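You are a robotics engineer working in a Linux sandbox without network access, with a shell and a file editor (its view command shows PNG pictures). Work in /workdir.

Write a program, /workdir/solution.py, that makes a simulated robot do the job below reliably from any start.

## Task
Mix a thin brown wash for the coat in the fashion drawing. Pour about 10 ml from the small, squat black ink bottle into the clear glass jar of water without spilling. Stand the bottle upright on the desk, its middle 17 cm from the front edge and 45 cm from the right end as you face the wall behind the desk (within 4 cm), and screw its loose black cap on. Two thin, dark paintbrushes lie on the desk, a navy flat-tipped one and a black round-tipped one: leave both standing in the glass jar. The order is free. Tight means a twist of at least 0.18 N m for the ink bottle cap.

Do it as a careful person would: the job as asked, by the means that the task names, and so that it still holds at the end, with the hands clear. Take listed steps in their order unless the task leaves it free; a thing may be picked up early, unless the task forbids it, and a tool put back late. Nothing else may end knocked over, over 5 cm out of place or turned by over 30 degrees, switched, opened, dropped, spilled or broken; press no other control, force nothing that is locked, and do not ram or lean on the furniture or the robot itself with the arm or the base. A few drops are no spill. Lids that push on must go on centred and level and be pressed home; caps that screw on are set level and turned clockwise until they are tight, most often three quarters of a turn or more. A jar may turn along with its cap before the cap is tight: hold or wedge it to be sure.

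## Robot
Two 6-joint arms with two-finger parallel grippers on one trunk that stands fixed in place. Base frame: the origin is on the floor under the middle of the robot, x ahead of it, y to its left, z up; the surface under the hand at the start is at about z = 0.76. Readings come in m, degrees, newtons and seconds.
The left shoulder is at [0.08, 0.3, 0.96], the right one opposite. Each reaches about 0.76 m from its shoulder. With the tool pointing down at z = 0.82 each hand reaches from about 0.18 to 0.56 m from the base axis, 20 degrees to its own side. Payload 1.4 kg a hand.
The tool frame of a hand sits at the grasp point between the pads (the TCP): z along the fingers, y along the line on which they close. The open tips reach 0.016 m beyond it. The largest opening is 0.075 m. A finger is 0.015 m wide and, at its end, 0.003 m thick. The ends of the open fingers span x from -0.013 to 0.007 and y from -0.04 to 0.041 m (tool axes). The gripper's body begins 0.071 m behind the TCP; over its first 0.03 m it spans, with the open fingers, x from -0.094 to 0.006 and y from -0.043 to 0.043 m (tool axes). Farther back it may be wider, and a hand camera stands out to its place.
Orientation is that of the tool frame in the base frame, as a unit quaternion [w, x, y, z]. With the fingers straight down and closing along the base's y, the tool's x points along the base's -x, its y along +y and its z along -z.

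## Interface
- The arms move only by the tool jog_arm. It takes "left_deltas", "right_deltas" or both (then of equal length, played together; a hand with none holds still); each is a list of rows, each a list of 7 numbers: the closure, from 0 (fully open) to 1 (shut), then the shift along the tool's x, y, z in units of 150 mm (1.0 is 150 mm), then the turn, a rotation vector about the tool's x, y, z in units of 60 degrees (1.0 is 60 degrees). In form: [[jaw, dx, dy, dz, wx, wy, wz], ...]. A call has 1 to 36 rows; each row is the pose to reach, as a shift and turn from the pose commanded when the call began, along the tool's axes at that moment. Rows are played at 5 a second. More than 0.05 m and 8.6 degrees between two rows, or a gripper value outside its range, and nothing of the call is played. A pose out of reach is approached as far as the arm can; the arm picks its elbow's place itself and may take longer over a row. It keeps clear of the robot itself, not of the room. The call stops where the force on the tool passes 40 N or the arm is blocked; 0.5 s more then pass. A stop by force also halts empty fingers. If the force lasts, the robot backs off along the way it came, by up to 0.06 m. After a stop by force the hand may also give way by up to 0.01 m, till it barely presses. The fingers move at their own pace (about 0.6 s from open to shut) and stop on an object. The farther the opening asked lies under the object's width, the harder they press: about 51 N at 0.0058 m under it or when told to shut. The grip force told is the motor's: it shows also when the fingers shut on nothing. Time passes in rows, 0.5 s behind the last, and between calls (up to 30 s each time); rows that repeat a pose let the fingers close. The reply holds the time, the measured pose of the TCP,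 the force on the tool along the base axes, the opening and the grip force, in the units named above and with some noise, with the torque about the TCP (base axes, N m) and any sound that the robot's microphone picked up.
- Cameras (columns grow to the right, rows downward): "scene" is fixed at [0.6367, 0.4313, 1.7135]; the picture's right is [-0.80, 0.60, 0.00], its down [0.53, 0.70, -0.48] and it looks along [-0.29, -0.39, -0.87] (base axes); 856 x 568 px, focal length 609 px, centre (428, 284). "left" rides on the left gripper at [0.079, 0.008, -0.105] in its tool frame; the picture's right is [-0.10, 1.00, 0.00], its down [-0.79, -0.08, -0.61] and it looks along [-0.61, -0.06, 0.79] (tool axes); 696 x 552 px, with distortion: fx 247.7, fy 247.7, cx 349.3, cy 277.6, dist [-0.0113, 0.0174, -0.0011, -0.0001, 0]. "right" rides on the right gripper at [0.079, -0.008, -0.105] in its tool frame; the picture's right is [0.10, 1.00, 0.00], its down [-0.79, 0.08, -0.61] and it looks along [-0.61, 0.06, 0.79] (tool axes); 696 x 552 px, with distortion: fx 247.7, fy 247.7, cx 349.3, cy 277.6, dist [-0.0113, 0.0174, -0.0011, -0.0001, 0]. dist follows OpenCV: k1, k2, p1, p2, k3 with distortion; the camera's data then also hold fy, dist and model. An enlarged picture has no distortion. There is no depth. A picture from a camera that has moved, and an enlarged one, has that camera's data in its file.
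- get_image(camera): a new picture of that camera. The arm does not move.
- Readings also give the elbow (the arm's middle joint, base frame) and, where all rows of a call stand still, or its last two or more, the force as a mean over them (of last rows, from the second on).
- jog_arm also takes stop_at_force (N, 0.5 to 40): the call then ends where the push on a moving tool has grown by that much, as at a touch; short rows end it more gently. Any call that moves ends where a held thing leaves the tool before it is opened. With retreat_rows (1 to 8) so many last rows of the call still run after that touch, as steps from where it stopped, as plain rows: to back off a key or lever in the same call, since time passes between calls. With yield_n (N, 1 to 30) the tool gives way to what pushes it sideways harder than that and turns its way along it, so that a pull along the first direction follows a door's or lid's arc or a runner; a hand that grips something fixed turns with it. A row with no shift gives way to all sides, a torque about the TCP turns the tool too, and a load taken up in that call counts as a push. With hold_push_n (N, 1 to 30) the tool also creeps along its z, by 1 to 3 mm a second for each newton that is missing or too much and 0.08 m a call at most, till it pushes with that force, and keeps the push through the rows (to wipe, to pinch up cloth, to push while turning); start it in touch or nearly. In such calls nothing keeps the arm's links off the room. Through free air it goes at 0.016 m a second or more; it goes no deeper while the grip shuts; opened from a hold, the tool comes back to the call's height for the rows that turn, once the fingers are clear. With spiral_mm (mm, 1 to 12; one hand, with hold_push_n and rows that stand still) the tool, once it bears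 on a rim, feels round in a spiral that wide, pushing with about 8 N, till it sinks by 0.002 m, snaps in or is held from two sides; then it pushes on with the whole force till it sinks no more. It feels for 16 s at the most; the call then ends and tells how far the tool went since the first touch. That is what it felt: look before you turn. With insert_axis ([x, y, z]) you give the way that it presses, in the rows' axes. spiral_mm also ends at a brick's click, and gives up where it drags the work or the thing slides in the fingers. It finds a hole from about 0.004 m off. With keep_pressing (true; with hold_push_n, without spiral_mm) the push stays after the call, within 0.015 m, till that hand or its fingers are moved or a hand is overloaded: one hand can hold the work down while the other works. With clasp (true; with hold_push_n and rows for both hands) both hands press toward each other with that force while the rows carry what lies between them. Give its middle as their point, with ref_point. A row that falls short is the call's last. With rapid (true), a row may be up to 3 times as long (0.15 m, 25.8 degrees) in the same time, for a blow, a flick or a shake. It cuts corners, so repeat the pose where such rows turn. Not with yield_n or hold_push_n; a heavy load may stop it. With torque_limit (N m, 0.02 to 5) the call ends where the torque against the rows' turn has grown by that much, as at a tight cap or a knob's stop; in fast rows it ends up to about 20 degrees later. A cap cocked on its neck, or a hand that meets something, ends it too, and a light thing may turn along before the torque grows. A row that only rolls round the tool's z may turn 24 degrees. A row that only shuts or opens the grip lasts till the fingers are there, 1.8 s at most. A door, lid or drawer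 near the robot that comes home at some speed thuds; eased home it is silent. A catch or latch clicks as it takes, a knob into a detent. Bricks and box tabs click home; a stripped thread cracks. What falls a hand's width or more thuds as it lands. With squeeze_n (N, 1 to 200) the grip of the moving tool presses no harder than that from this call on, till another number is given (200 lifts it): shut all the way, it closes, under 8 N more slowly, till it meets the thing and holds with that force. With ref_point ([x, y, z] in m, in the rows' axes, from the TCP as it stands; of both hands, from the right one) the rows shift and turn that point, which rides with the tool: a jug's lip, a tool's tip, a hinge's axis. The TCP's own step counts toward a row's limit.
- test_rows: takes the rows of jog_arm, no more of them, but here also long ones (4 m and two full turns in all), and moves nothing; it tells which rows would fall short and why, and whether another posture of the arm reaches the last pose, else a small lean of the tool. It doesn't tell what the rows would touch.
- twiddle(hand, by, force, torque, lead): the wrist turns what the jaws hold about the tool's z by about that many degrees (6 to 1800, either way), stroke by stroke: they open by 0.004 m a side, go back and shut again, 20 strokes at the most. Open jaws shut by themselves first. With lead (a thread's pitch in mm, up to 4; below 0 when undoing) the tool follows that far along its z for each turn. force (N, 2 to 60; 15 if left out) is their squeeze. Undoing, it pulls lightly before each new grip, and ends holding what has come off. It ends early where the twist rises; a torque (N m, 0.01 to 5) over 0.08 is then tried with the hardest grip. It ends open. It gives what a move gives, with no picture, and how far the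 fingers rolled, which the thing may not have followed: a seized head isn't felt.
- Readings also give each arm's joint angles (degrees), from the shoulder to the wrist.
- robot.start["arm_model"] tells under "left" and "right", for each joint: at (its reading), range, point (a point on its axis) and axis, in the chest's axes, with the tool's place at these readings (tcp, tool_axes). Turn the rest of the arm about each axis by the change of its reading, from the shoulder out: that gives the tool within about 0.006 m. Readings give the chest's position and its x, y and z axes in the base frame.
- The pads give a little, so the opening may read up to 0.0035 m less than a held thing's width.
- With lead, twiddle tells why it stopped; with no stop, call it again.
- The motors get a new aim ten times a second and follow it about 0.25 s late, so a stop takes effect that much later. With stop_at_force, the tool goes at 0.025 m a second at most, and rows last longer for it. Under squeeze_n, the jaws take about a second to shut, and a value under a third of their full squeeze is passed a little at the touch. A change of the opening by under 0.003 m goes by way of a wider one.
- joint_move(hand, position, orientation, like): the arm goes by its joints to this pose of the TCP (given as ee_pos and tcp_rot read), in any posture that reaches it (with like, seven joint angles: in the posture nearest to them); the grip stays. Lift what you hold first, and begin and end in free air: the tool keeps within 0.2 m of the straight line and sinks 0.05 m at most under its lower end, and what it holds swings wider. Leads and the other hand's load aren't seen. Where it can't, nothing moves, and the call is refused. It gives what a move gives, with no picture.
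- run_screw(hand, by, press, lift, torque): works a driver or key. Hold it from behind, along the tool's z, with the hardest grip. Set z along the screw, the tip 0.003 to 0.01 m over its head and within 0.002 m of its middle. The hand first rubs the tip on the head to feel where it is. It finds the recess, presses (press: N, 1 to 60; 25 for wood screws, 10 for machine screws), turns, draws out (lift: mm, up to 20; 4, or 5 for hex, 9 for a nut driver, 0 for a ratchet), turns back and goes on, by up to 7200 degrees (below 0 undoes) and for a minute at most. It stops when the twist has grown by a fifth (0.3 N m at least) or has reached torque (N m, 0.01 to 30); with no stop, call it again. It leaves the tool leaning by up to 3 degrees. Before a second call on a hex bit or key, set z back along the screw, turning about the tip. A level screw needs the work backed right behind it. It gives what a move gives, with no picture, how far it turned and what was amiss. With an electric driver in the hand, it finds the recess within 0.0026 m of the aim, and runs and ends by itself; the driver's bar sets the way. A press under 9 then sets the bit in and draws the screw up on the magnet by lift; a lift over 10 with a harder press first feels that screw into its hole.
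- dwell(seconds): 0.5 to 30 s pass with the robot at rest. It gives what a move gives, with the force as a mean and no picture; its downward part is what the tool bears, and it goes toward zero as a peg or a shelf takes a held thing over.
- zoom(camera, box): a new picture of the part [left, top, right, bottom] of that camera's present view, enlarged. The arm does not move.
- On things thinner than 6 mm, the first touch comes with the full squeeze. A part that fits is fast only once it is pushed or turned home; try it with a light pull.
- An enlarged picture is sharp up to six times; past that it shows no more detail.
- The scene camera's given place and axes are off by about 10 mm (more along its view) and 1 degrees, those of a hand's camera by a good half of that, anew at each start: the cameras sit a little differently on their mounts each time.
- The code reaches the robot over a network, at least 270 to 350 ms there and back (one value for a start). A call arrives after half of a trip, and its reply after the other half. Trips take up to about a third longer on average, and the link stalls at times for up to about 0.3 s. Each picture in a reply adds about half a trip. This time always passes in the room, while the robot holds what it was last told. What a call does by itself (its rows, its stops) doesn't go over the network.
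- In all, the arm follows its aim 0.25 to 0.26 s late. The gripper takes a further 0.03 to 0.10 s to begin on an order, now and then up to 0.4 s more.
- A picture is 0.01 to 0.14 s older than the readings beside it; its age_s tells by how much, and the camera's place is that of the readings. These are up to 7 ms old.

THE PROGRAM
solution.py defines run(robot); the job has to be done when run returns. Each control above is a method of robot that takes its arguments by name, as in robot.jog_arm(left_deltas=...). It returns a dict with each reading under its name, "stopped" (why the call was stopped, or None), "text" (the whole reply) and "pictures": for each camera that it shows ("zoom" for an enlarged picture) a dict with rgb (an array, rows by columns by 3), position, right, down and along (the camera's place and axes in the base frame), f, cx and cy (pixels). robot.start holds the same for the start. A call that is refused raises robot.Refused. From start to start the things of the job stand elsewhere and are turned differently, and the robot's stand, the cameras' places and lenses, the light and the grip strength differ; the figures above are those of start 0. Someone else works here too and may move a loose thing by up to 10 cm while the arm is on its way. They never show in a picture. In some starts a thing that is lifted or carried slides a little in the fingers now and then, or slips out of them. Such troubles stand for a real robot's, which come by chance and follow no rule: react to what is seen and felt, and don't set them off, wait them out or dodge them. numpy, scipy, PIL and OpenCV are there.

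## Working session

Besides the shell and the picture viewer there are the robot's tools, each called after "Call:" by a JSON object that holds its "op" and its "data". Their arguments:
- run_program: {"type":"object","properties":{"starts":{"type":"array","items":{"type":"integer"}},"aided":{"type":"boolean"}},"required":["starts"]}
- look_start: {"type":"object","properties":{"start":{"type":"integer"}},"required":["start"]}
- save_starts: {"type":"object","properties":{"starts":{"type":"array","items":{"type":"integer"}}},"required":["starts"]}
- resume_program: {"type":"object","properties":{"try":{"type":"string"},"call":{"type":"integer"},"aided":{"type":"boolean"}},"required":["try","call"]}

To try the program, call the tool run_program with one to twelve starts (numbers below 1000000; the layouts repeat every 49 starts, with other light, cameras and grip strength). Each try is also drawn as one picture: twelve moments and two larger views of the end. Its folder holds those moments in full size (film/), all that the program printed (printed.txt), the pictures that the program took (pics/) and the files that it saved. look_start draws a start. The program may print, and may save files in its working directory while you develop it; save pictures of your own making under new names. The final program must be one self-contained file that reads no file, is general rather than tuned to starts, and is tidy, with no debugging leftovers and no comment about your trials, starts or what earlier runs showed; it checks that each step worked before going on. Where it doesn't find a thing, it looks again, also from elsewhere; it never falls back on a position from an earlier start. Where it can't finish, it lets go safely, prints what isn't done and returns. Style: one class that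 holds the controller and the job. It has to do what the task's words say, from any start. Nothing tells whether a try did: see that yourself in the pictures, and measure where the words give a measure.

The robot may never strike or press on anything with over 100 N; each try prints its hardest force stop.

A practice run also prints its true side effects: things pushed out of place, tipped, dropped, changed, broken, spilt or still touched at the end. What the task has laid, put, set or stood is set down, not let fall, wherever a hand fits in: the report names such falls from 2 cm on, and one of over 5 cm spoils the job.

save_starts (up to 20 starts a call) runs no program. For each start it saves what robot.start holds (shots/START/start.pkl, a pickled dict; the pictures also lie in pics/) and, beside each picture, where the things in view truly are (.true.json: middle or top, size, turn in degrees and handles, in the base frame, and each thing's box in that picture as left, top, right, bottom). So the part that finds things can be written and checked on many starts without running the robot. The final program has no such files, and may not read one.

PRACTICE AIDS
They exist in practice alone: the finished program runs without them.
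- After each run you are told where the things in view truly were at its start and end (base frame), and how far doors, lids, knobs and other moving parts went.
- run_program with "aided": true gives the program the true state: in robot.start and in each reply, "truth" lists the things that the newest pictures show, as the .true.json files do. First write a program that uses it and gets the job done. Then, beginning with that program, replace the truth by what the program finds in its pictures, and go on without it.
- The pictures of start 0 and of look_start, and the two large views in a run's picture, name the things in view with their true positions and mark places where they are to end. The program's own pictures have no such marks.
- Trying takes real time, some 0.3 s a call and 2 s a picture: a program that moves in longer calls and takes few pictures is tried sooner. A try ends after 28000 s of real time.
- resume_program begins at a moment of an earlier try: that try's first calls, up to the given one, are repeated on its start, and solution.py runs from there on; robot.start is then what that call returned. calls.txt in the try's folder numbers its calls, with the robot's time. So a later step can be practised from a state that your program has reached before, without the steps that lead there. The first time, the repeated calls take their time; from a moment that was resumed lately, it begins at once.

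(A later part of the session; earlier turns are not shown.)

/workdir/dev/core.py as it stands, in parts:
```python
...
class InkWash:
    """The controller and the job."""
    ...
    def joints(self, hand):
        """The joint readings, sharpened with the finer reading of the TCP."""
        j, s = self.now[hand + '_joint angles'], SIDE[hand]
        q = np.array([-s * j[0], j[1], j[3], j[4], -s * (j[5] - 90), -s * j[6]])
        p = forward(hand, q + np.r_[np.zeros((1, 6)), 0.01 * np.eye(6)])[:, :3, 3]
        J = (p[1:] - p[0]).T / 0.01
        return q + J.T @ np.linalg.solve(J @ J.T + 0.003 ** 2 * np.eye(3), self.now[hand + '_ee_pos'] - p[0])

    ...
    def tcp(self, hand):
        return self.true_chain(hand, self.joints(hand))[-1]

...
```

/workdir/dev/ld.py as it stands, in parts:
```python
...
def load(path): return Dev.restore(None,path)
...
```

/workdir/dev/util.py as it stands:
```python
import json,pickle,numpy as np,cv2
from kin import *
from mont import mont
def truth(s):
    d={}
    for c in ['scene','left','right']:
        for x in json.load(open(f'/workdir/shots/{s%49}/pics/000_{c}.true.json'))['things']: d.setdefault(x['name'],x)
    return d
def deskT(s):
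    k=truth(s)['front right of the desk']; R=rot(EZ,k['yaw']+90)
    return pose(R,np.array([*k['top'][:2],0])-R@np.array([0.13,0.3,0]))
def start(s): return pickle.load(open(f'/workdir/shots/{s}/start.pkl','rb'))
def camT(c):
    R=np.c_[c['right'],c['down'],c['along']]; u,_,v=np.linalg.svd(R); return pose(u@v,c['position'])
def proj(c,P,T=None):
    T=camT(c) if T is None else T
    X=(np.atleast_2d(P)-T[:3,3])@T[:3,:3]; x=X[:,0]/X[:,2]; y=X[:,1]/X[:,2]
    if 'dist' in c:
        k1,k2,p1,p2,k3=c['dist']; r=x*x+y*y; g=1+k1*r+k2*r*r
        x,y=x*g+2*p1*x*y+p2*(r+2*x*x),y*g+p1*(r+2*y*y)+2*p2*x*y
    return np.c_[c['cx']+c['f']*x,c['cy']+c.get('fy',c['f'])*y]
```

```bash
cd /workdir && sed -n 270,520p src/80_job.py; cat src/90_run.py; cat dev/devbase.py dev/full.py
```

```text
            raise RuntimeError('the cap does not go over the neck')
        self.done.add('cap on')
        self.turn_cap(hand, heading, sweep)
        self.turned += sweep

    def run_cap_down(self):
        """Turns the cap to the end of its thread, where the bottle begins to turn along."""
        while self.turned < THREAD:
            hand, heading, sweep = self.capping_plan()
            sweep = min(sweep, THREAD + 15 - self.turned)
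            self.park(OTHER[hand])
            grasp = cap_at(on_desk(self.place('bottle'), CAPPED_HEIGHT - BITE + TIP), heading)
            self.close_in(hand, 'bottle', grasp, CAP_WIDTH + CLEARANCE)
            self.hold(hand, 'cap', cap_at(self.place('bottle') + CAPPED_HEIGHT * EZ))
            self.turn_cap(hand, heading, sweep)
            self.turned += sweep
        self.recheck(hand, 'bottle')
        self.done.add('cap screwed down')

    # ------------------------------------------------------------ tightening the cap

    def best_brace(self, spot):
        """How well one hand can turn the cap of a bottle at a spot while the other, facing it, holds the body:
        the score, the turning hand, its tool pose at the start of a stroke, and the other's tool pose."""
        heading, lean, low = grid(np.arange(-180, 180, 7.5), (-30, -40), (50, 54))
        R = leaning(heading + np.array([[STROKE], [-STROKE]]), lean)
        first, last = pose(R, spot + 0.0425 * EZ - TIP * R[..., 2])
        holds = pinches(spot + 0.01 * EZ - 0.004 * rot(EZ, heading)[..., 0], leaning(heading, low))
        turns, holds = np.stack([first, last, hover(first)], 1), np.stack([holds, aside(holds), hover(holds)], 1)
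        plans = []
        for hand in SIDE:
            score = self.ease(OTHER[hand], holds, BOTTLE_WIDTH + 0.02, ('bottle', 'other', 'desk'))
            good = np.nonzero(score > 0)[0]
            if len(good):
                score[good] += self.ease(hand, turns[good], CAP_WIDTH + 0.014, ('bottle', 'other'), 0.005, loaded=False)
            plans += [(score[k] - 2, hand, k) for k in good if score[k] > 0]
        for score, hand, k in sorted(plans, reverse=True)[:12]:
            q, p = self.solve(hand, turns[k]), self.solve(OTHER[hand], holds[k])
            if all(self.room(hand, q[:n], CAP_WIDTH, ('bottle', 'fingers'), False, p[j]).min() > 0.002
                   for n, j in ((2, 0), (3, 1))):
                return score, hand, first[k], holds[k, 0]
        return -99, None, None, None

    def bracing_spots(self, spots, bonus):
        """The best few of some spots, near the goal, at which the cap can be tightened; all if there is none."""
        far = np.linalg.norm(spots - apply(self.desk, GOAL), axis=1)
        bonus = bonus - 4 * far + 1.5 * (far < 0.021)
        good = list(islice((k for k in np.argsort(-bonus)[:150] if self.best_brace(spots[k])[0] > 0.8), 3))
        return (spots[good], bonus[good]) if good else (spots, bonus)

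    def twist(self, hand):
        return self.now[hand + '_torque'][2]

    def ratchet(self, hand):
        """Turns the cap while the other hand holds the bottle, and back with the bottle let go, till two strokes
        in a row have ended at the twist of a tight cap."""
        other, begin, tight = OTHER[hand], self.tcp(hand), 0
        angles = np.linspace(0, 2 * STROKE, 29)
        path = self.solve(hand, pivot(rot(EZ, -angles), apply(begin, TIP * EZ)) @ begin)
        for _ in range(18):
            self.shut(other, 'bottle', BOTTLE_WIDTH)
            for k in range(0, 28, 4):
                if self.follow(hand, path[k:k + 5], 0.3) or self.twist(hand) > TIGHT:
                    break
            tight = tight + 1 if self.twist(hand) > TIGHT else 0
            self.send(hand, [self.joints(hand)] * 2)
            self.grip(other, BOTTLE_WIDTH + 0.014)
            if tight == 2:
                return
            self.follow(hand, path[k + 4::-1], 0.6)
        raise RuntimeError('the cap does not get tight')

    def tighten_cap(self):
        for _ in range(3):
            score, hand, turn, hold = self.best_brace(on_desk(self.place('bottle')))
            if score > -9:
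                break
            spots = self.free_spots('bottle')
            self.carry('bottle', *self.bracing_spots(spots, np.zeros(len(spots))))
        else:
            raise RuntimeError('the hands cannot both reach the bottle')
        other, turn = OTHER[hand], inv(self.where['bottle']) @ turn
        self.park(hand)
        self.jar_in_place(hand)
        hold = self.approach(other, 'bottle', hold, BOTTLE_WIDTH + 0.02)
        self.shift(other, aside(hold))
        self.close_in(hand, 'bottle', self.where['bottle'] @ turn, CAP_WIDTH + 0.014)
        try:
            self.shut(hand, 'cap', CAP_WIDTH)
            self.shift(other, hold, 0.25, tolerance=0.001, point=TIP * EZ)
            self.ratchet(hand)
            self.done.add('cap tight')
        finally:
            self.grip(other, BOTTLE_WIDTH + 0.02)
            self.slide(other, aside(hold))
            self.grip(hand, CAP_WIDTH + 0.014)
            self.slide(hand, hover(self.tcp(hand)))
        self.recheck(hand, 'bottle')
        self.park_both(hand)

    def stand_bottle(self):
        offsets = np.stack(grid(*[np.linspace(-0.016, 0.016, 5)] * 2, [0]), -1)
        for _ in range(4):
            if np.linalg.norm((self.place('bottle') - apply(self.desk, GOAL))[:2]) < 0.027:
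                return self.done.add('bottle in its place')
            self.carry('bottle', apply(self.desk, GOAL + offsets), -100 * np.linalg.norm(offsets, axis=1))
        raise RuntimeError('the bottle cannot be brought to its place')

    # ------------------------------------------------------------ the brushes

    def dips(self):
        """Poses of a brush that stands in the jar, leaning a little toward the rim, spun about itself in every way."""
        azimuth, tilt, spin = grid(np.arange(0, 360, 45), (7, 15, 23), HEADINGS)
        tips = self.place('jar') - 0.065 * np.tan(np.radians(tilt))[:, None] * rot(EZ, azimuth)[..., 0]
        return pose(rot(EZ, azimuth) @ rot(EY, tilt) @ rot(EZ, spin - azimuth), tips + (JAR_FLOOR + 0.002) * EZ)

    def best_dip(self, hand, held):
        """The score of the best way to stand a brush in the jar, and the tool's poses above and in it."""
        dips = self.dips()
        inside = dips @ inv(held.T)
        poses = np.stack([shifted(inside, self.place('jar') + (JAR_HEIGHT + 0.02) * EZ - dips[:, :3, 3]), inside], 1)
        rough = np.minimum(joint_room(self.solve(hand, poses)).min(1) / 15, 1) - tilt_of(dips) / 60
        best = np.argsort(-rough + self.random.uniform(0, 0.3, len(rough)))[:60]
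        score = self.ease(hand, poses[best], 0.02, ('other',), 0.005, loaded=False) - tilt_of(dips[best]) / 60
        return score.max(), poses[best[np.argmax(score)]]

    def brush_grips(self, name):
        """The grasps with which a brush can be stood in the jar, wherever it lies, as score, hand and tool pose."""
        grasps, grips = self.grasps(name, np.arange(-30, 51, 10)), []
        for hand, grasp in product(SIDE, grasps[(inv(self.where[name]) @ grasps)[:, 2, 3] > 0.11]):
            score = self.best_dip(hand, self.grasped(name, self.where[name], grasp))[0] - tilt_of(grasp) / 100
            if score > -9:
                grips.append((score, hand, grasp))
        return sorted(grips, key=lambda grip: -grip[0])

    def brush_ease(self, hand, grasps):
        return self.ease(hand, np.stack([grasps, hover(grasps)], 1), 2 * BRUSH_RADIUS + CLEARANCE, ('desk', 'other'))

    def brush_plan(self, name):
        """The hand and the grasp that take a brush to the jar, after laying it down anew if need be."""
        for _ in range(3):
            grips = self.brush_grips(name)
            if not grips:
                break
            scores = [score + self.brush_ease(hand, grasp[None])[0] for score, hand, grasp in grips]
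            if max(scores) > -9:
                return grips[np.argmax(scores)][1:]
            spots = self.free_spots(name)
            moves, bonus = placings(spots) @ pose(p=self.place(name) * (-1, -1, 0)), -9.0
            for score, hand, grasp in grips[:4]:
                ease = np.full(len(moves), -99.0)
                best = np.argsort(-joint_room(self.solve(hand, hover(moves @ grasp))))[:1000]
                ease[best] = self.brush_ease(hand, moves[best] @ grasp)
                bonus = np.maximum(bonus, score + 2 * ease)
            self.carry(name, spots, bonus.reshape(len(spots), -1))
        raise RuntimeError(f'no hand can take the {name} to the jar')

    def see_standing(self, name):
        """Looks whether a brush stands in the jar; it then becomes an obstacle."""
        jar = self.place('jar')
        hand = min(SIDE, key=lambda hand: np.linalg.norm(shoulder(hand) - jar))
        self.posts['handles'], views = (jar, 0.075, DESK + BRUSHES[name][3]), []
        try:
            self.park(OTHER[hand])
            for _ in range(2):
                views += filter(None, [self.observe(hand, jar + 0.12 * EZ, views)])
            self.park(hand)
        finally:
            del self.posts['handles']
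        views.append(self.zoom('scene', self.scene, around(jar + 0.12 * EZ, 0.12), 140))
        T = find_standing([view for view in views if view is not None], jar, name)
        if T is not None:
            self.standing[name] = inv(self.where['jar']) @ T
            self.note('jar', self.where['jar'])
        return T is not None

    def dip_brush(self, name):
        """Takes a brush off the desk, lowers it into the jar, lets go and draws the hand up along it."""
        hand, grasp = self.brush_plan(name)
        self.pick(hand, name, grasp)
        for _ in range(4):
            score, (above, inside) = self.best_dip(hand, self.held[hand])
            if score < -9:
                raise RuntimeError(f'the {name} cannot be brought into the jar')
            self.travel(hand, above, speed=0.8)
            if self.jar_in_place(OTHER[hand]):
                break
        self.check_hold(hand)
        self.settle(hand, above, 0.002)
        if self.slide(hand, inside, 0.35, tolerance=0.002):
            self.shift(hand, above)
            raise RuntimeError(f'the {name} does not go into the jar')
        self.let_go(hand)
        self.shift(hand, above, 0.35)

    def stand_brush(self, name):
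        if name in self.where or not self.see_standing(name):
            self.dip_brush(name)
            if not self.see_standing(name):
                raise RuntimeError(f'the {name} is not to be seen in the jar')
        self.done.add(f'{name} in the jar')

    # ------------------------------------------------------------ the job

    def recover(self):
        """Sets down what the hands hold and draws them back; where the things are has to be seen anew."""
        for hand in sorted(SIDE, key=self.holding):
            self.anchor(hand)
            if self.holding(hand):
                if not self.held[OTHER[hand]]:
                    self.park(OTHER[hand])
                spots = self.free_spots(self.held[hand].name)
                self.put(hand, spots, -5 * np.linalg.norm(spots - self.tcp(hand)[:3, 3], axis=1))
            elif self.room(hand, self.joints(hand))[0] < 0.02:
                self.slide(hand, hover(self.tcp(hand)))
        self.park_both('right')
        self.where.clear()
        self.troubled = False

    def attempt(self, step, *arguments):
        """Runs a step, after clearing up behind one that failed."""
        try:
            if self.troubled:
                self.recover()
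            step(*arguments)
        except (RuntimeError, self.robot.Refused) as trouble:
            print(f'Trouble: {trouble}.')
            self.troubled = True

    def begin(self):
        self.take_stock(self.survey())
        self.done.add('desk surveyed')

    def work(self):
        steps = (('desk surveyed', None, self.begin),
                 ('ink poured', 'desk surveyed', self.pour),
                 ('cap on', 'desk surveyed', self.start_cap),
                 ('cap screwed down', 'cap on', self.run_cap_down),
                 ('cap tight', 'cap screwed down', self.tighten_cap),
                 ('bottle in its place', 'desk surveyed', self.stand_bottle),
                 *((f'{name} in the jar', 'desk surveyed', self.stand_brush, name) for name in BRUSHES))
        for goal, need, *step in steps:
            for _ in range(6):
                if goal not in self.done and need in self.done | {None} and self.now['time_s'] < PATIENCE:
                    self.attempt(*step)
        self.attempt(self.park_both, 'right')
        missing = [step[0] for step in steps if step[0] not in self.done]
        print('Not done: ' + ', '.join(missing) + '.' if missing else 'The job is done.')


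def run(robot):
    InkWash(robot).work()


# ================= dev harness
import pickle, time, traceback, os


def START0():
    return pickle.load(open('/workdir/shots/0/start.pkl', 'rb'))


class Slim(pickle.Pickler):
    def reducer_override(self, o):
        if isinstance(o, SimpleNamespace) and hasattr(o, 'rgb'):
            return SimpleNamespace, (), {k: v for k, v in vars(o).items() if not (isinstance(v, np.ndarray) and v.shape[:2] == o.rgb.shape[:2] and k not in ('rgb', 'clear'))}
        return NotImplemented


def views_in(o):
    if isinstance(o, SimpleNamespace) and hasattr(o, 'rgb'): yield o
    elif isinstance(o, dict):
        for v in o.values(): yield from views_in(v)
    elif isinstance(o, (list, tuple)):
        for v in o: yield from views_in(v)


def fatten(v):
    if not hasattr(v, 'light'):
        for k, x in vars(make_view(dict(rgb=v.rgb, f=v.f, cx=0, cy=0), v.T)).items():
            if not hasattr(v, k): setattr(v, k, x)


class Dev(InkWash):
    count = 0
    log = None

    def call(self, name, **a):
        r = super().call(name, **a)
        self.count += 1
        if self.log is not None and 'left_ee_pos' in r:
            self.log.append(dict(n=self.count, name=name, args={k: v for k, v in a.items() if 'deltas' not in k},
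                                 r={k: v for k, v in r.items() if k not in ('pictures',)},
                                 aim={h: np.array(self.aim[h]) for h in SIDE}))
        return r

    def dump(self, name, **extra):
        d = {k: v for k, v in vars(self).items() if k not in ('robot',)}
        d['count'] = self.count
        d['plan'] = None
        with open(name + '.pkl', 'wb') as f:
            Slim(f).dump((d, extra))
        print('DUMP', name, 'after call', self.count, 't', self.now['time_s'])

    @classmethod
    def restore(cls, robot, path):
        self = cls.__new__(cls)
        d, extra = pickle.load(open(path, 'rb'))
        d.pop('lead', None); d.pop('load', None); d.setdefault('command', dict(d['aim']))
        InkWash.__init__(self, SimpleNamespace(start=START0())); d.pop('plan'); vars(self).update(d)
        for v in views_in((d, extra)): fatten(v)
        self.fixes = [SimpleNamespace(hand=v.hand, q=v.q, slack=v.slack, T=v.T, **vars(v.match)) if hasattr(v, 'match') else v for v in self.fixes]
        self.robot = robot
        return self, extra


def save(name, view):
    cv2.imwrite(name + '.png', np.ascontiguousarray(view.rgb[..., ::-1]))

def tru(reply, *names):
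    return [t for t in reply.get('truth', []) if any(n in t['name'] for n in names)]

np.set_printoptions(precision=3, suppress=True, linewidth=200)


def setup(robot, path):
    job, ex = Dev.restore(robot, path); job.log = []
    views = ex['tiles'] + ex['views']
    job.desk = find_desk([ex['whole']] + views)[0]; job.floor = DESK + 0.008
    pl = search_plan(job.desk, 0.002)
    job.water = find_jar(views, pl); job.jar = on_desk(job.water); job.bottle = find_bottle(views, pl)
    job.cap = find_cap(views, search_plan(job.desk, 0.001))
    job.posts = dict(jar=(job.jar, 0.042, DESK + 0.11), bottle=(job.bottle, 0.024, DESK + 0.05))
    desk, known = from_above(views, job.plan, 0.004, ('desk',))
    lit = ((desk < 0.5) & known & (np.linalg.norm(job.plan.points - job.cap, axis=-1) > 0.0165)).astype(np.float32)
    job.litter = cv2.GaussianBlur(lit, (0, 0), 1.5)
    return job


def marked(name, view, T, profile):
    im = np.ascontiguousarray(view.rgb[..., ::-1]).copy()
    for p in project(view, outline(view, T, profile)[0]): cv2.circle(im, tuple(int(x) for x in np.clip(p + .5, -99, 9999)), 1, (0, 255, 0), -1)
    cv2.imwrite(name + '.png', im)


def close(job, name, hand, T, spread, profile=CAP, more=()):
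    v = job.zoom(hand, job.camera(hand), around(apply(T, profile[-1, 1] / 2 * EZ), profile[:, 0].max() + 0.015), 116)
    N, sup = fit_shape([v, *more], T, profile, spread, 0.005)
    marked(name, v, N, profile); D = inv(T) @ N
    print(name, 'sup %.2f' % sup, D[:3, 3] * 1000, turn_of(D[:3, :3]))
    return N


def state(job, h, tag='', names=('ink bottle',)):
    r = job.now; T = job.tcp(h)
    print(tag, 'p', np.round(T[:3, 3] * 1000, 1), 'yaw %.1f tilt %.1f' % (heading_of(T[:3, 0]), np.degrees(np.arccos(-T[2, 2]))), 'lead', np.round(job.lead(h), 2), 'F', r.get(h + '_mean force', r[h + '_force']), 'M', r[h + '_torque'], r['stopped'] or '',
          [(t['centre'], t['yaw'], t['tilt']) for t in tru(r, *names)], [l for l in r['text'].split('\n') if 'sound' in l or 'heard' in l])


def key_of(r): return np.r_[r['time_s'] / 1000, r['left_ee_pos'], r['right_ee_pos']]


def resumed(cls, robot):
    import glob
    k = key_of(robot.start)
    best = min(glob.glob('/workdir/runs/*/*.key'), key=lambda f: (round(np.abs(np.loadtxt(f) - k).max(), 5), -os.path.getmtime(f)))
    print('resuming', best, np.abs(np.loadtxt(best) - k).max())
    job, ex = cls.restore(robot, best[:-4] + '.pkl'); job.log = None
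    return job, ex


TRUE = {'bottle': 'ink bottle', 'cap': 'ink bottle cap', 'jar': 'jar of clean water', 'black brush': 'black round brush', 'navy brush': 'navy flat brush'}


class Talk(Dev):
    shots = 0
    def say(self, *a): print('[%d %.0fs]' % (self.count, self.now['time_s']), *a)
    def dump(self, name, **extra):
        vars(self).pop('last', None)
        super().dump(name, **extra); np.savetxt(name + '.key', key_of(self.now))
    def call(self, name, **a):
        r = super().call(name, **a)
        for l in r.get('text', '').split('\n'):
            if 'sound' in l.lower() or 'heard' in l or 'microphone' in l: self.say('SOUND', l)
        if r.get('stopped'): self.say('STOPPED', r['stopped'])
        if r.get('truth') and 'pictures' in r and r['pictures']: self.truth = {t['name']: t for t in r['truth']}
        return r
    def true(self, name):
        t = getattr(self, 'truth', {}).get(TRUE[name]); return t and (t['centre'], t.get('yaw'), t.get('tilt'))
    def zoom(self, *a):
        self.last = super().zoom(*a); return self.last
    def close_up(self, hand, name, T, *a, **k):
        global fit_shape
        real, got = fit_shape, []
        def spy(*a, **k): r = real(*a, **k); got.append((a[0], *r)); return r
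        fit_shape = spy
        try: N = super().close_up(hand, name, T, *a, **k)
        finally: fit_shape = real
        for views, M, sup in got:
            D = inv(T) @ M
            for i, v in enumerate(views): marked('c%03d_%d_%s' % (self.count, i, name[:5]), v, M, self.shape(name))
            self.say('close', hand, name, 'held' if self.held[hand] and self.held[hand].name == name else '', 'sup %.2f' % sup, np.round(D[:3, 3] * 1000, 1), np.round(turn_of(D[:3, :3]), 1), 'at', np.round(M[:3, 3], 4), 'tilt %.1f' % tilt_of(M), self.true(name) or '')
        return N
    def jar_in_place(self, *a):
        global find_jar
        real, b = find_jar, self.surface()
        def spy(views, *a): w = real(views, *a); self.say('jar', len(views), None if w is None else np.round((w - b) * 1000, 1)); return w
        find_jar = spy
        try: d = super().jar_in_place(*a)
        finally: find_jar = real
        if not d: self.say('JAR MOVED', np.round(self.place('jar'), 4), self.true('jar') or '')
        return d
    def ink_has_arrived(self, *a):
        d = super().ink_has_arrived(*a); self.say('ink arrived', d); return d
    def settle(self, hand, T, tolerance=0.0008, *a, **k):
        d = super().settle(hand, T, tolerance, *a, **k)
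        if d > tolerance + 0.0005: self.say('UNSETTLED', hand, '%.1f' % (d * 1000), np.round((T - self.tcp(hand))[:3, 3] * 1000, 1), 'q', np.round(self.joints(hand), 1), 'lead', np.round(self.lead(hand), 1), 'F', self.now[hand + '_force'], self.now['text'][:150].split('\n')[0])
        return d
    def hold(self, hand, name, *a, **k):
        try: return super().hold(hand, name, *a, **k)
        finally: self.say('hold', hand, name, self.opening(hand), self.now[hand + '_finger_force'], 'lean %.0f' % tilt_of(self.tcp(hand)), 'F', self.now[hand + '_force'])
    def grip(self, hand, opening, *a, **k):
        r = super().grip(hand, opening, *a, **k)
        if opening == 0: self.say('shut', hand, r, self.now[hand + '_finger_force'], 'tip z %.1f' % (apply(self.tcp(hand), TIP * EZ)[2] * 1000 - 760))
        return r
    def twist(self, hand):
        m = super().twist(hand); o = OTHER[hand]
        if getattr(self, 'said', None) != self.count:
            self.say('twist %.2f other %.2f' % (m, self.now[o + '_torque'][2]), 'lead', np.round(self.lead(hand), 1), np.round(self.lead(o), 1), 'F', self.now[hand + '_force'], self.now[o + '_force'], 'M', self.now[hand + '_torque'], 'open', self.opening(hand), self.opening(o))
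        self.said = self.count
        return m
    def bear_down(self, hand, force):
        super().bear_down(hand, force); h = self.held[hand]
        self.say('press', force, self.now[hand + '_force'], 'M', self.now[hand + '_torque'], 'z %.1f' % (((self.tcp(hand) @ h.T) if h else self.tcp(hand))[2, 3] * 1000 - 760))
    def tip(self, hand, *a):
        super().tip(hand, *a); self.say('tip', a, '%.1f' % self.tipped(hand), 'lip', np.round((apply(self.tcp(hand) @ self.held[hand].T, LIP) - self.place('jar')) * 1000, 1))
    def take_stock(self, views):
        super().take_stock(views); self.say('stock', {k: np.round(T[:3, 3], 3).tolist() for k, T in self.where.items()}, 'level %.4f' % (self.level or 0), 'cap z', self.where['cap'][2, 2] if 'cap' in self.where else None)
    def see_standing(self, name):
        n = super().see_standing(name); self.say('standing', name, n, n and 'tilt %.0f' % tilt_of(self.standing[name])); return n
    def attempt(self, step, *a):
        if self.now['time_s'] - self.t0 > LIMIT: raise SystemError('time')
        def logged(*a):
            try: step(*a)
            except Exception:
                traceback.print_exc(file=__import__('sys').stdout, limit=-4); raise
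        super().attempt(logged, *a)
        if self.troubled:
            self.troubles += 1; self.dump('trouble%03d' % self.count)
            if self.troubles > TROUBLES: raise SystemError('troubles')
    def recover(self):
        try: super().recover()
        except Exception:
            traceback.print_exc(file=__import__('sys').stdout, limit=-4); raise


def staged(name):
    def method(self, *a, **k):
        if name in STAGES: self.dump('%s%03d' % (name, self.count))
        self.say('>', name, *[x for x in a if isinstance(x, str)])
        return getattr(super(Talk, self), name)(*a, **k)
    setattr(Talk, name, method)
STAGES = ('pour', 'start_cap', 'run_cap_down', 'tighten_cap', 'stand_bottle', 'stand_brush')
for _n in STAGES + ('pick', 'put', 'drag_cap', 'hand_over', 'lay_cap_on', 'turn_cap', 'carry', 'let_go', 'look_around'): staged(_n)
LIMIT, TROUBLES = 1000, 4

def run(robot):
    job = resumed(Talk, robot)[0] if robot.start['time_s'] > 1 else Talk(robot)
    job.t0, job.troubles = robot.start['time_s'], 0
    try: job.work()
    except Exception: traceback.print_exc(file=__import__('sys').stdout, limit=-2)
    job.say('END', job.done, np.round(apply(inv(job.desk), job.where['bottle'][:3, 3]), 3) if 'bottle' in job.where else None)
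```

```bash
cd /workdir && ls runs/029_start92 runs/029_start51 | head -150; grep -n "lay_cap_on" -A28 runs/029_start92/printed.txt | head -70; grep -n "lay_cap_on" -A28 runs/029_start51/printed.txt | head -70
```

```text
runs/029_start51:
c063_0_bottl.png
c071_0_bottl.png
c081_0_bottl.png
c086_0_bottl.png
c092_0_bottl.png
c101_0_bottl.png
c109_0_cap.png
c121_0_cap.png
c127_0_cap.png
c133_0_cap.png
c143_0_cap.png
c146_0_cap.png
c148_0_cap.png
c161_0_cap.png
c163_0_bottl.png
c165_0_bottl.png
c183_0_cap.png
c188_0_cap.png
c193_0_cap.png
c198_0_cap.png
calls.txt
film
film.png
pics
pour058.key
pour058.pkl
printed.txt
solution.py
start_cap103.key
start_cap103.pkl
trouble178.key
trouble178.pkl
trouble184.key
trouble184.pkl
trouble189.key
trouble189.pkl
trouble194.key
trouble194.pkl
trouble199.key
trouble199.pkl

runs/029_start92:
c062_0_bottl.png
c065_0_bottl.png
c070_0_bottl.png
c076_0_bottl.png
c082_0_bottl.png
c090_0_bottl.png
c096_0_cap.png
c100_0_cap.png
c106_0_cap.png
c109_0_cap.png
c111_0_cap.png
c124_0_cap.png
c133_0_cap.png
c139_0_cap.png
c141_0_cap.png
c145_0_cap.png
c149_0_cap.png
c151_0_bottl.png
c153_0_bottl.png
c168_0_cap.png
c173_0_cap.png
c178_0_cap.png
c183_0_cap.png
calls.txt
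film
film.png
pics
pour058.key
pour058.pkl
printed.txt
solution.py
start_cap092.key
start_cap092.pkl
trouble164.key
trouble164.pkl
trouble169.key
trouble169.pkl
trouble174.key
trouble174.pkl
trouble179.key
trouble179.pkl
trouble184.key
trouble184.pkl
55:[146 414s] > lay_cap_on left
56-[149 425s] close left cap held sup 1.00 [-0.3 -0.1  0.4] [ 0. -0. -0.] at [0.419 0.171 0.879] tilt 0.3 ([0.417, 0.169, 0.877], -59.0, 1)
57-[151 425s] close left bottle  sup 0.94 [ 1.6 -0.2  0.4] [ 0. -0.  0.] at [0.422 0.171 0.759] tilt 0.0 ([0.42, 0.172, 0.784], 72.0, 0)
58-[153 430s] close left bottle  sup 0.63 [ 0.4  0.1 -0.3] [-0.  0. -0.] at [0.422 0.171 0.759] tilt 0.0 ([0.42, 0.172, 0.784], 72.0, 0)
59-[161 442s] press 6 [0.3, 0.2, 9.1] M [0.12, 0.01, 0.0] z 55.0
60-[162 444s] press 10 [-0.4, 0.1, 13.3] M [0.09, -0.01, 0.04] z 54.7
61-[162 444s] > turn_cap left
62-[163 446s] press 14 [-0.5, 0.5, 15.8] M [0.09, 0.01, 0.07] z 54.3
63-[164 449s] STOPPED stopped in row 10 (left hand): the force on the tool passed its limit at 40 N (the readings are from after the stop); the commanded pose is now the measured one
64-Traceback (most recent call last):
65-  File "solution.py", line 1977, in turn_cap
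66-    raise RuntimeError('the cap cannot be turned')
67-RuntimeError: the cap cannot be turned
68-
69-During handling of the above exception, another exception occurred:
70-
71-Traceback (most recent call last):
72-  File "solution.py", line 2273, in call
73-    r = super().call(name, **a)
74-  File "solution.py", line 854, in call
75-    reply = getattr(self.robot, name)(**arguments)
78-           ~~~~~~~~~~~~^^
81-Refused: row 1 steps farther than a row can; nothing moved
82-Trouble: row 1 steps farther than a row can; nothing moved.
83-DUMP trouble164 after call 164 t 449.2
47:[159 404s] > lay_cap_on right
48-[161 411s] close right cap held sup 1.00 [-2.3 -0.   2.7] [-0.  0.  0.] at [ 0.362 -0.265  0.876] tilt 0.6 ([0.367, -0.27, 0.873], 46.0, 1)
49-[163 411s] close right bottle  sup 0.79 [-0.4  0.6 -0.1] [-0.  0.  0.] at [ 0.363 -0.266  0.76 ] tilt 0.0 ([0.367, -0.269, 0.784], -10.0, 0)
50-[165 416s] close right bottle  sup 0.62 [-0.3 -0.4 -0.4] [-0.  0.  0.] at [ 0.364 -0.266  0.76 ] tilt 0.0 ([0.367, -0.269, 0.784], -10.0, 0)
51-[175 434s] press 6 [0.4, 0.8, 11.3] M [0.17, 0.14, 0.01] z 55.8
52-[176 435s] press 10 [0.2, 1.0, 14.8] M [0.19, 0.17, 0.02] z 55.4
53-[176 435s] > turn_cap right
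54-[177 437s] press 14 [-2.9, -0.3, 16.6] M [0.24, 0.14, -0.05] z 54.9
55-[178 439s] STOPPED stopped in row 5 (right hand): the force on the tool passed its limit at 40 N (the readings are from after the stop); the commanded pose is now the measured one
56-Traceback (most recent call last):
57-  File "solution.py", line 1977, in turn_cap
58-    raise RuntimeError('the cap cannot be turned')
59-RuntimeError: the cap cannot be turned
60-
61-During handling of the above exception, another exception occurred:
62-
63-Traceback (most recent call last):
64-  File "solution.py", line 2273, in call
65-    r = super().call(name, **a)
66-  File "solution.py", line 854, in call
67-    reply = getattr(self.robot, name)(**arguments)
70-           ~~~~~~~~~~~~^^
73-Refused: row 1 steps farther than a row can; nothing moved
74-Trouble: row 1 steps farther than a row can; nothing moved.
75-DUMP trouble178 after call 178 t 439.4
```

```bash
cd /workdir && cat dev/t36.py; cat dev/mock.py; cat dev/t39.py
```

```text
from ld import *
import glob, sys, core
np.set_printoptions(precision=3, suppress=True, linewidth=200)
def loadj(f):
    d, ex = pickle.load(open(f, 'rb')); j = InkWash.__new__(InkWash); vars(j).update(d); return j
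for s in sys.argv[1:]:
    for f in sorted(glob.glob(f'/workdir/runs/029_start{s}/trouble*.pkl')):
        j = loadj(f); print(f)
        for h in SIDE:
            if j.adrift[h]:
                q = j.joints(h); c = j.command[h]
                print(' ', h, 'q', q.round(1), 'cmd-q', (c - q).round(1), 'tcp', forward(h, q)[:3, 3], 'dp', ((forward(h, c) - forward(h, q))[:3, 3] * 1000).round(1), 'room', j.room(h, q), 'F', j.now[h + '_force'], 'slack', j.press[h])
        print('   ', [l for l in j.now['text'].split('\n') if not any(l.startswith(k) for k in ('left_', 'right_', 'chest', 'time'))])
from ld import *
import core, time, sys, traceback, os
core.bending = lambda hand, q: np.zeros(np.shape(q))
class Refused(Exception): pass
class Fake:
    Refused = Refused
    def __init__(s, st):
        s.start = st; s.q = {}; s.t = 0; s.n = 0; s.op = {h: 0.075 for h in SIDE}; s.width = {h: 0 for h in SIDE}
        for h in SIDE: s.q[h] = qs(st, h)
        s.cmd = dict(s.q); s.watch = None; s.keep = {h: 0 for h in SIDE}
    def reply(s):
        r = dict(stopped=None, time_s=s.t, text=''); s.n += 1; s.t += 0.4
        for h in SIDE:
            q, k = s.q[h], SIDE[h]
            r[h + '_joint angles'] = [-k * q[0], q[1], 0, q[2], q[3], 90 - k * q[4], -k * q[5]]
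            r[h + '_ee_pos'] = forward(h, q)[:3, 3]; r[h + '_opening'] = s.op[h]
            r[h + '_torque'] = -0.6 * forward(h, q)[:3, 2]; r[h + '_force'] = np.zeros(3); r[h + '_finger_force'] = 0
        return r
    def dwell(s, seconds): s.t += seconds; return s.reply()
    def joint_move(s, hand, **a): s.cmd[hand] = s.q[hand]; return s.reply()
    def jog_arm(s, **a):
        for h in SIDE:
            if h + '_deltas' not in a: continue
            rows = np.array(a[h + '_deltas']); assert np.isfinite(rows).all() and 1 <= len(rows) <= 36, rows
            T = pose(turned(rows[:, 4:] * 60), rows[:, 1:4] * 0.15); P = np.r_[np.eye(4)[None], T]
            if np.linalg.norm(np.diff(P[:, :3, 3], axis=0), axis=1).max() > 0.05 or np.linalg.norm(turn_of((inv(P[:-1]) @ P[1:])[:, :3, :3]), axis=1).max() > 8.6: raise Refused('row too long')
            Q = inverse(h, forward(h, s.cmd[h]) @ T); assert np.isfinite(Q).all(), 'unreachable'
            for q in Q: s.q[h] = np.clip(s.q[h], q - 0.75 * FRICTION, q + 0.75 * FRICTION)
            s.cmd[h] = Q[-1]; s.t += len(rows) / 5 + 0.5
            if rows[-1, 0] < 0.99: s.keep[h] = 0
            s.op[h] = max((1 - rows[-1, 0]) * 0.075, s.width[h], s.keep[h])
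            if s.watch: s.watch(h, Q)
        return s.reply()
_g = {}
def gaps0():
    if not _g:
        if os.path.exists('/tmp/gaps0.pkl'): _g.update(pickle.load(open('/tmp/gaps0.pkl', 'rb')))
        else:
            job, ex = survey(2); views = ex['tiles'] + ex['views']; job.desk = find_desk([ex['whole']] + views)[0]
            bare, known = from_above(views, job.plan, 0.004, ('desk',))
            job.take_stock(views)
            _g.update(bare=bare, known=known, desk=job.desk, where=job.where, plan=job.plan); pickle.dump(_g, open('/tmp/gaps0.pkl', 'wb'))
    return _g
class Mock(InkWash):
    def __init__(j, s, change=None):
        super().__init__(Fake(start(s))); j.s = s; j.change = change; j.notes = []; j.least = 1
    def survey(j):
        j.desk = deskT(j.s)
        for h in SIDE: j.anchor(h); j.slide(h, shifted(j.tcp(h), 0.035 * EZ)); j.park(h)
    def take_stock(j, views):
        t = truth(j.s); g = gaps0(); M = j.desk @ inv(g['desk'])
        j.note('jar', pose(p=on_desk(t['jar of clean water']['centre']))); j.note('bottle', pose(p=on_desk(t['ink bottle']['centre'])))
        j.note('cap', pose(p=on_desk(t['ink bottle cap']['centre']))); j.level = DESK + 0.06
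        for n in BRUSHES: j.note(n, M @ g['where'][n])
        P = apply(inv(M), j.plan.points); clutter = sample((g['bare'] < 0.5) & g['known'], cells(g['plan'], P)) > 0.5
        for n, r in (('jar', 0.09), ('bottle', 0.05), ('cap', 0.017)): clutter &= np.linalg.norm(P - g['where'][n][:3, 3], axis=-1) > r
        x, y, _ = np.moveaxis(apply(inv(j.desk), j.plan.points), -1, 0)
        j.gaps = ndimage.distance_transform_edt(~ndimage.binary_opening(clutter) & (x > 0) & (y > 0)).astype(np.float32) * j.plan.step
        j.floor = LOW_FLOOR
        if j.change: j.change(j)
    def look(j, hand, **k): return SimpleNamespace(T=j.camera(hand))
    def zoom(j, *a, **k): return None
    def look_around(j): pass
    def jar_in_place(j, helper):
        if j.held[OTHER[helper]]:
            if not j.observe(helper, j.surface()): j.notes.append('noobs')
            j.park(helper)
        return True
    def ink_has_arrived(j, h): return True
    def close_up(j, hand, name, T, *a, **k): return T
    def shut(j, hand, name, width): j.robot.width[hand] = width - 0.001; super().shut(hand, name, width); j.robot.width[hand] = 0; j.robot.keep[hand] = width - 0.001
    def twist(j, hand): return 1
    def tighten_cap(j):
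        b = j.best_brace(on_desk(j.place('bottle'))); j.notes.append('brace%.1f%s' % (b[0], (b[1] or '-')[0])); super().tighten_cap()
    def see_standing(j, name):
        def fake(views, jar, name):
            if len(views) < 2: j.notes.append('fewviews')
            T = j.last_dip; return pivot(rot(np.cross(EZ, T[:3, 2]), (33 - tilt_of(T)) / 2), T[:3, 3]) @ T
        core.find_standing = fake
        return super().see_standing(name)
    def best_dip(j, hand, held):
        r = super().best_dip(hand, held); j.last_dip = r[1][1] @ held.T; return r
    def pick(j, hand, name, grasp, *a, **k):
        j.notes.append(f"{name[:6]}:{hand[0]}{tilt_of(grasp):.0f}"); return super().pick(hand, name, grasp, *a, **k)
    def drag_cap(j, hand): r = super().drag_cap(hand); j.notes.append(('drag' if r else 'nodrag') + hand[0]); return r
    def attempt(j, step, *a):
        try: step(*a)
        except (RuntimeError, Refused) as e:
            j.notes.append('TROUBLE ' + str(e))
            if os.environ.get('TB'): traceback.print_exc()
            raise SystemError
def go(s, change=None, cls=None):
    j = (cls or Mock)(s, change); t = time.process_time()
    try: j.work()
    except SystemError: pass
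    except Exception: traceback.print_exc()
    b = apply(inv(j.desk), j.where['bottle'][:3, 3]) - GOAL if 'bottle' in j.where else None
    print(s, len(j.done), ' '.join(j.notes), 'calls', j.robot.n, 'T %.0f cpu %.0f' % (j.robot.t, time.process_time() - t), None if b is None else np.round(b[:2] * 1000), flush=True)
    return j
if __name__ == '__main__':
    for s in map(int, sys.argv[1:]): go(s)
from t37 import *
pe, r = parts(edge); pf, _ = parts(free[::2])
def dist(x, p):
    d = box_distance(p, (-0.11, -x[0], x[1]), (x[2], x[0], x[3])) - x[7]
    n = len(ARM_BALLS)
    d[..., :-n] = np.minimum(d[..., :-n], post_distance(p[..., :-n, :], (0.06, -0.3), x[4], x[5]) - x[7]); d = np.minimum(d, post_distance(p, (0, 0), x[6], 2) - x[7])
    return d - r
x0 = np.r_[0.41, 0.78, 0.125, 0.85, 0.04, 0.98, 0.04, 0.025]
def f(x): return np.r_[dist(x, pe).min(-1), 0.5 * np.minimum(dist(x, pf).min(-1), 0), 0.02 * (x - x0)] * 1000
s = least_squares(f, x0, loss='soft_l1', f_scale=2, max_nfev=40, x_scale=0.01); x = s.x
print(s.cost, x); d = dist(x, pe)
for k in np.argsort(d.min(-1)):
    if abs(d[k].min()) > 0.005: print('%.3f' % d[k].min(), names[d[k].argmin()], pe[k, d[k].argmin()], edge[k].round())
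print(np.sort(dist(x, pf).min(-1))[:10], np.median(np.abs(d.min(-1))))
```

```bash
cd /workdir/dev && cat > t40.py <<'EOF'
from ld import *
import glob, sys, core
np.set_printoptions(precision=3, suppress=True, linewidth=200)
def loadj(f):
    d, ex = pickle.load(open(f, 'rb')); j = InkWash.__new__(InkWash); vars(j).update(d); return j
for f, h in (('029_start92/trouble164', 'left'), ('029_start51/trouble178', 'right')):
    j = loadj(f'/workdir/runs/{f}.pkl')
    print(j.now['text'])
    q = j.joints(h); print('q', q, 'cmd', j.command[h], 'tcp', j.tcp(h), 'bottle', j.where['bottle'][:3, 3], 'held', j.held[h].T)
EOF
python3 t40.py; sed -n 155,170p ../runs/029_start92/calls.txt | cut -c1-400; tail -30 ../runs/029_start92/printed.txt | cut -c1-300
```

```text
time_s: 449.2
left_ee_pos: [0.4207, 0.1757, 0.8161]
left_tcp_rot: [-0.019, -0.34, 0.94, 0.014]
left_force: [3.8, -1.4, 0.1]
left_torque: [-0.03, 0.12, -0.03]
left_opening: 0.0257
left_finger_force: 40.7
left_joint angles: [13.7, 39.8, 0.0, 89.2, 53.6, 90.1, 53.5]
left_elbow: [0.2442, 0.2551, 1.1629]
right_ee_pos: [0.2442, -0.5961, 0.988]
right_tcp_rot: [0.263, 0.462, 0.834, -0.147]
right_force: [-0.3, 0.1, 0.5]
right_torque: [0.0, 0.04, 0.03]
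right_opening: 0.0747
right_finger_force: 0.0
right_joint angles: [-58.0, -5.5, 0.0, 112.2, 38.3, 90.1, -0.1]
right_elbow: [0.057, -0.2961, 1.2231]
left joints allow a turn about the tool's z of: [180.0, -60.0]
chest position: [0.0, 0.0001, 0.9601]
chest axes: [[1.0, 0.0, 0.0], [0.0, 1.0, 0.0], [0.0, 0.0, 1.0]]
stops so far: 1, the hardest at 40 N
stopped in row 10 (left hand): the force on the tool passed its limit at 40 N (the readings are from after the stop); the commanded pose is now the measured one
q [-13.729  39.825  89.22   53.603  -0.09  -53.501] cmd [-25.982  35.317 103.104  48.912   3.414  98.041] tcp [[-0.783 -0.622 -0.013  0.421]
 [-0.622  0.783 -0.004  0.173]
 [ 0.012  0.005 -1.     0.816]
 [ 0.     0.     0.     1.   ]] bottle [0.422 0.171 0.759] held [[ 1.     0.     0.     0.001]
 [ 0.     1.    -0.    -0.   ]
 [-0.     0.     1.     0.007]
 [ 0.     0.     0.     1.   ]]
time_s: 439.4
left_ee_pos: [0.2465, 0.5969, 0.9893]
left_tcp_rot: [0.263, -0.463, 0.833, 0.149]
left_force: [-0.8, -0.8, 0.5]
left_torque: [-0.01, 0.01, 0.0]
left_opening: 0.075
left_finger_force: 0.0
left_joint angles: [-57.7, -5.2, 0.0, 111.6, 38.4, 90.5, 0.2]
left_elbow: [0.0582, 0.297, 1.2229]
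right_ee_pos: [0.3642, -0.2689, 0.8184]
right_tcp_rot: [0.004, 0.725, -0.689, 0.007]
right_force: [-0.1, 0.4, 0.0]
right_torque: [-0.07, -0.03, -0.01]
right_opening: 0.0258
right_finger_force: 40.6
right_joint angles: [14.5, 19.7, 0.0, 120.8, 39.5, 91.0, -78.5]
right_elbow: [0.1649, -0.2731, 1.209]
right joints allow a turn about the tool's z of: [210.0, -30.0]
chest position: [0.0, 0.0001, 0.9601]
chest axes: [[1.0, 0.0, 0.0], [0.0, 1.0, 0.0], [0.0, 0.0, 1.0]]
stops so far: 1, the hardest at 40 N
stopped in row 5 (right hand): the force on the tool passed its limit at 40 N (the readings are from after the stop); the commanded pose is now the measured one
q [ 14.496  19.666 120.801  39.521   1.008 -78.496] cmd [ -0.776  18.527 127.026  39.054   5.35   98.195] tcp [[ 0.055 -0.998 -0.024  0.36 ]
 [-0.998 -0.055  0.007 -0.268]
 [-0.009  0.024 -1.     0.817]
 [ 0.     0.     0.     1.   ]] bottle [ 0.364 -0.266  0.76 ] held [[ 1.     0.     0.001 -0.003]
 [ 0.     1.    -0.    -0.   ]
 [-0.001  0.     1.     0.007]
 [ 0.     0.     0.     1.   ]]
155 433.3 s jog_arm
156 434.6 s jog_arm
157 435.8 s jog_arm
158 437.0 s jog_arm
159 438.2 s jog_arm
160 440.2 s jog_arm
161 442.0 s jog_arm
162 444.5 s jog_arm
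163 446.3 s jog_arm
164 449.2 s jog_arm
165 452.0 s joint_move
166 453.2 s joint_move
167 457.0 s jog_arm
168 457.4 s zoom
169 459.9 s jog_arm
170 461.1 s joint_move
    raise RuntimeError(f'the {hand} hand was stopped: {stopped}')
RuntimeError: the left hand was stopped: it fell short
Trouble: the left hand was stopped: it fell short.
DUMP trouble179 after call 179 t 477.5
[181 480s] > put left
[183 482s] close left cap held sup 0.51 [-0. -0. -0.] [-0. -0. -0.] at [0.464 0.213 0.808] tilt 1.0 ([0.459, 0.21, 0.807], -94.0, 1)
Traceback (most recent call last):
  File "solution.py", line 2201, in recover
    self.put(hand, spots, -5 * np.linalg.norm(spots - self.tcp(hand)[:3, 3], axis=1))
    ~~~~~~~~^^^^^^^^^^^^^^^^^^^^^^^^^^^^^^^^^^^^^^^^^^^^^^^^^^^^^^^^^^^^^^^^^^^^^^^^^
  File "solution.py", line 2445, in method
    return getattr(super(Talk, self), name)(*a, **k)
           ~~~~~~~~~~~~~~~~~~~~~~~~~~~~~~~~^^^^^^^^^
  File "solution.py", line 1677, in put
    self.shift(hand, shifted(T, 0.005 * EZ), 0.3, tolerance=0.0015)
    ~~~~~~~~~~^^^^^^^^^^^^^^^^^^^^^^^^^^^^^^^^^^^^^^^^^^^^^^^^^^^^^
  File "solution.py", line 1719, in shift
    raise RuntimeError(f'the {hand} hand was stopped: {stopped}')
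RuntimeError: the left hand was stopped: it fell short
Trouble: the left hand was stopped: it fell short.
DUMP trouble184 after call 184 t 485.2
Traceback (most recent call last):
  File "solution.py", line 2233, in work
    self.attempt(*step)
    ~~~~~~~~~~~~^^^^^^^
  File "solution.py", line 2434, in attempt
    if self.troubles > TROUBLES: raise SystemError('troubles')
                                 ^^^^^^^^^^^^^^^^^^^^^^^^^^^^^
SystemError: troubles
[184 485s] END {'ink poured', 'desk surveyed', 'cap on'} [0.17  0.47  0.759]
```

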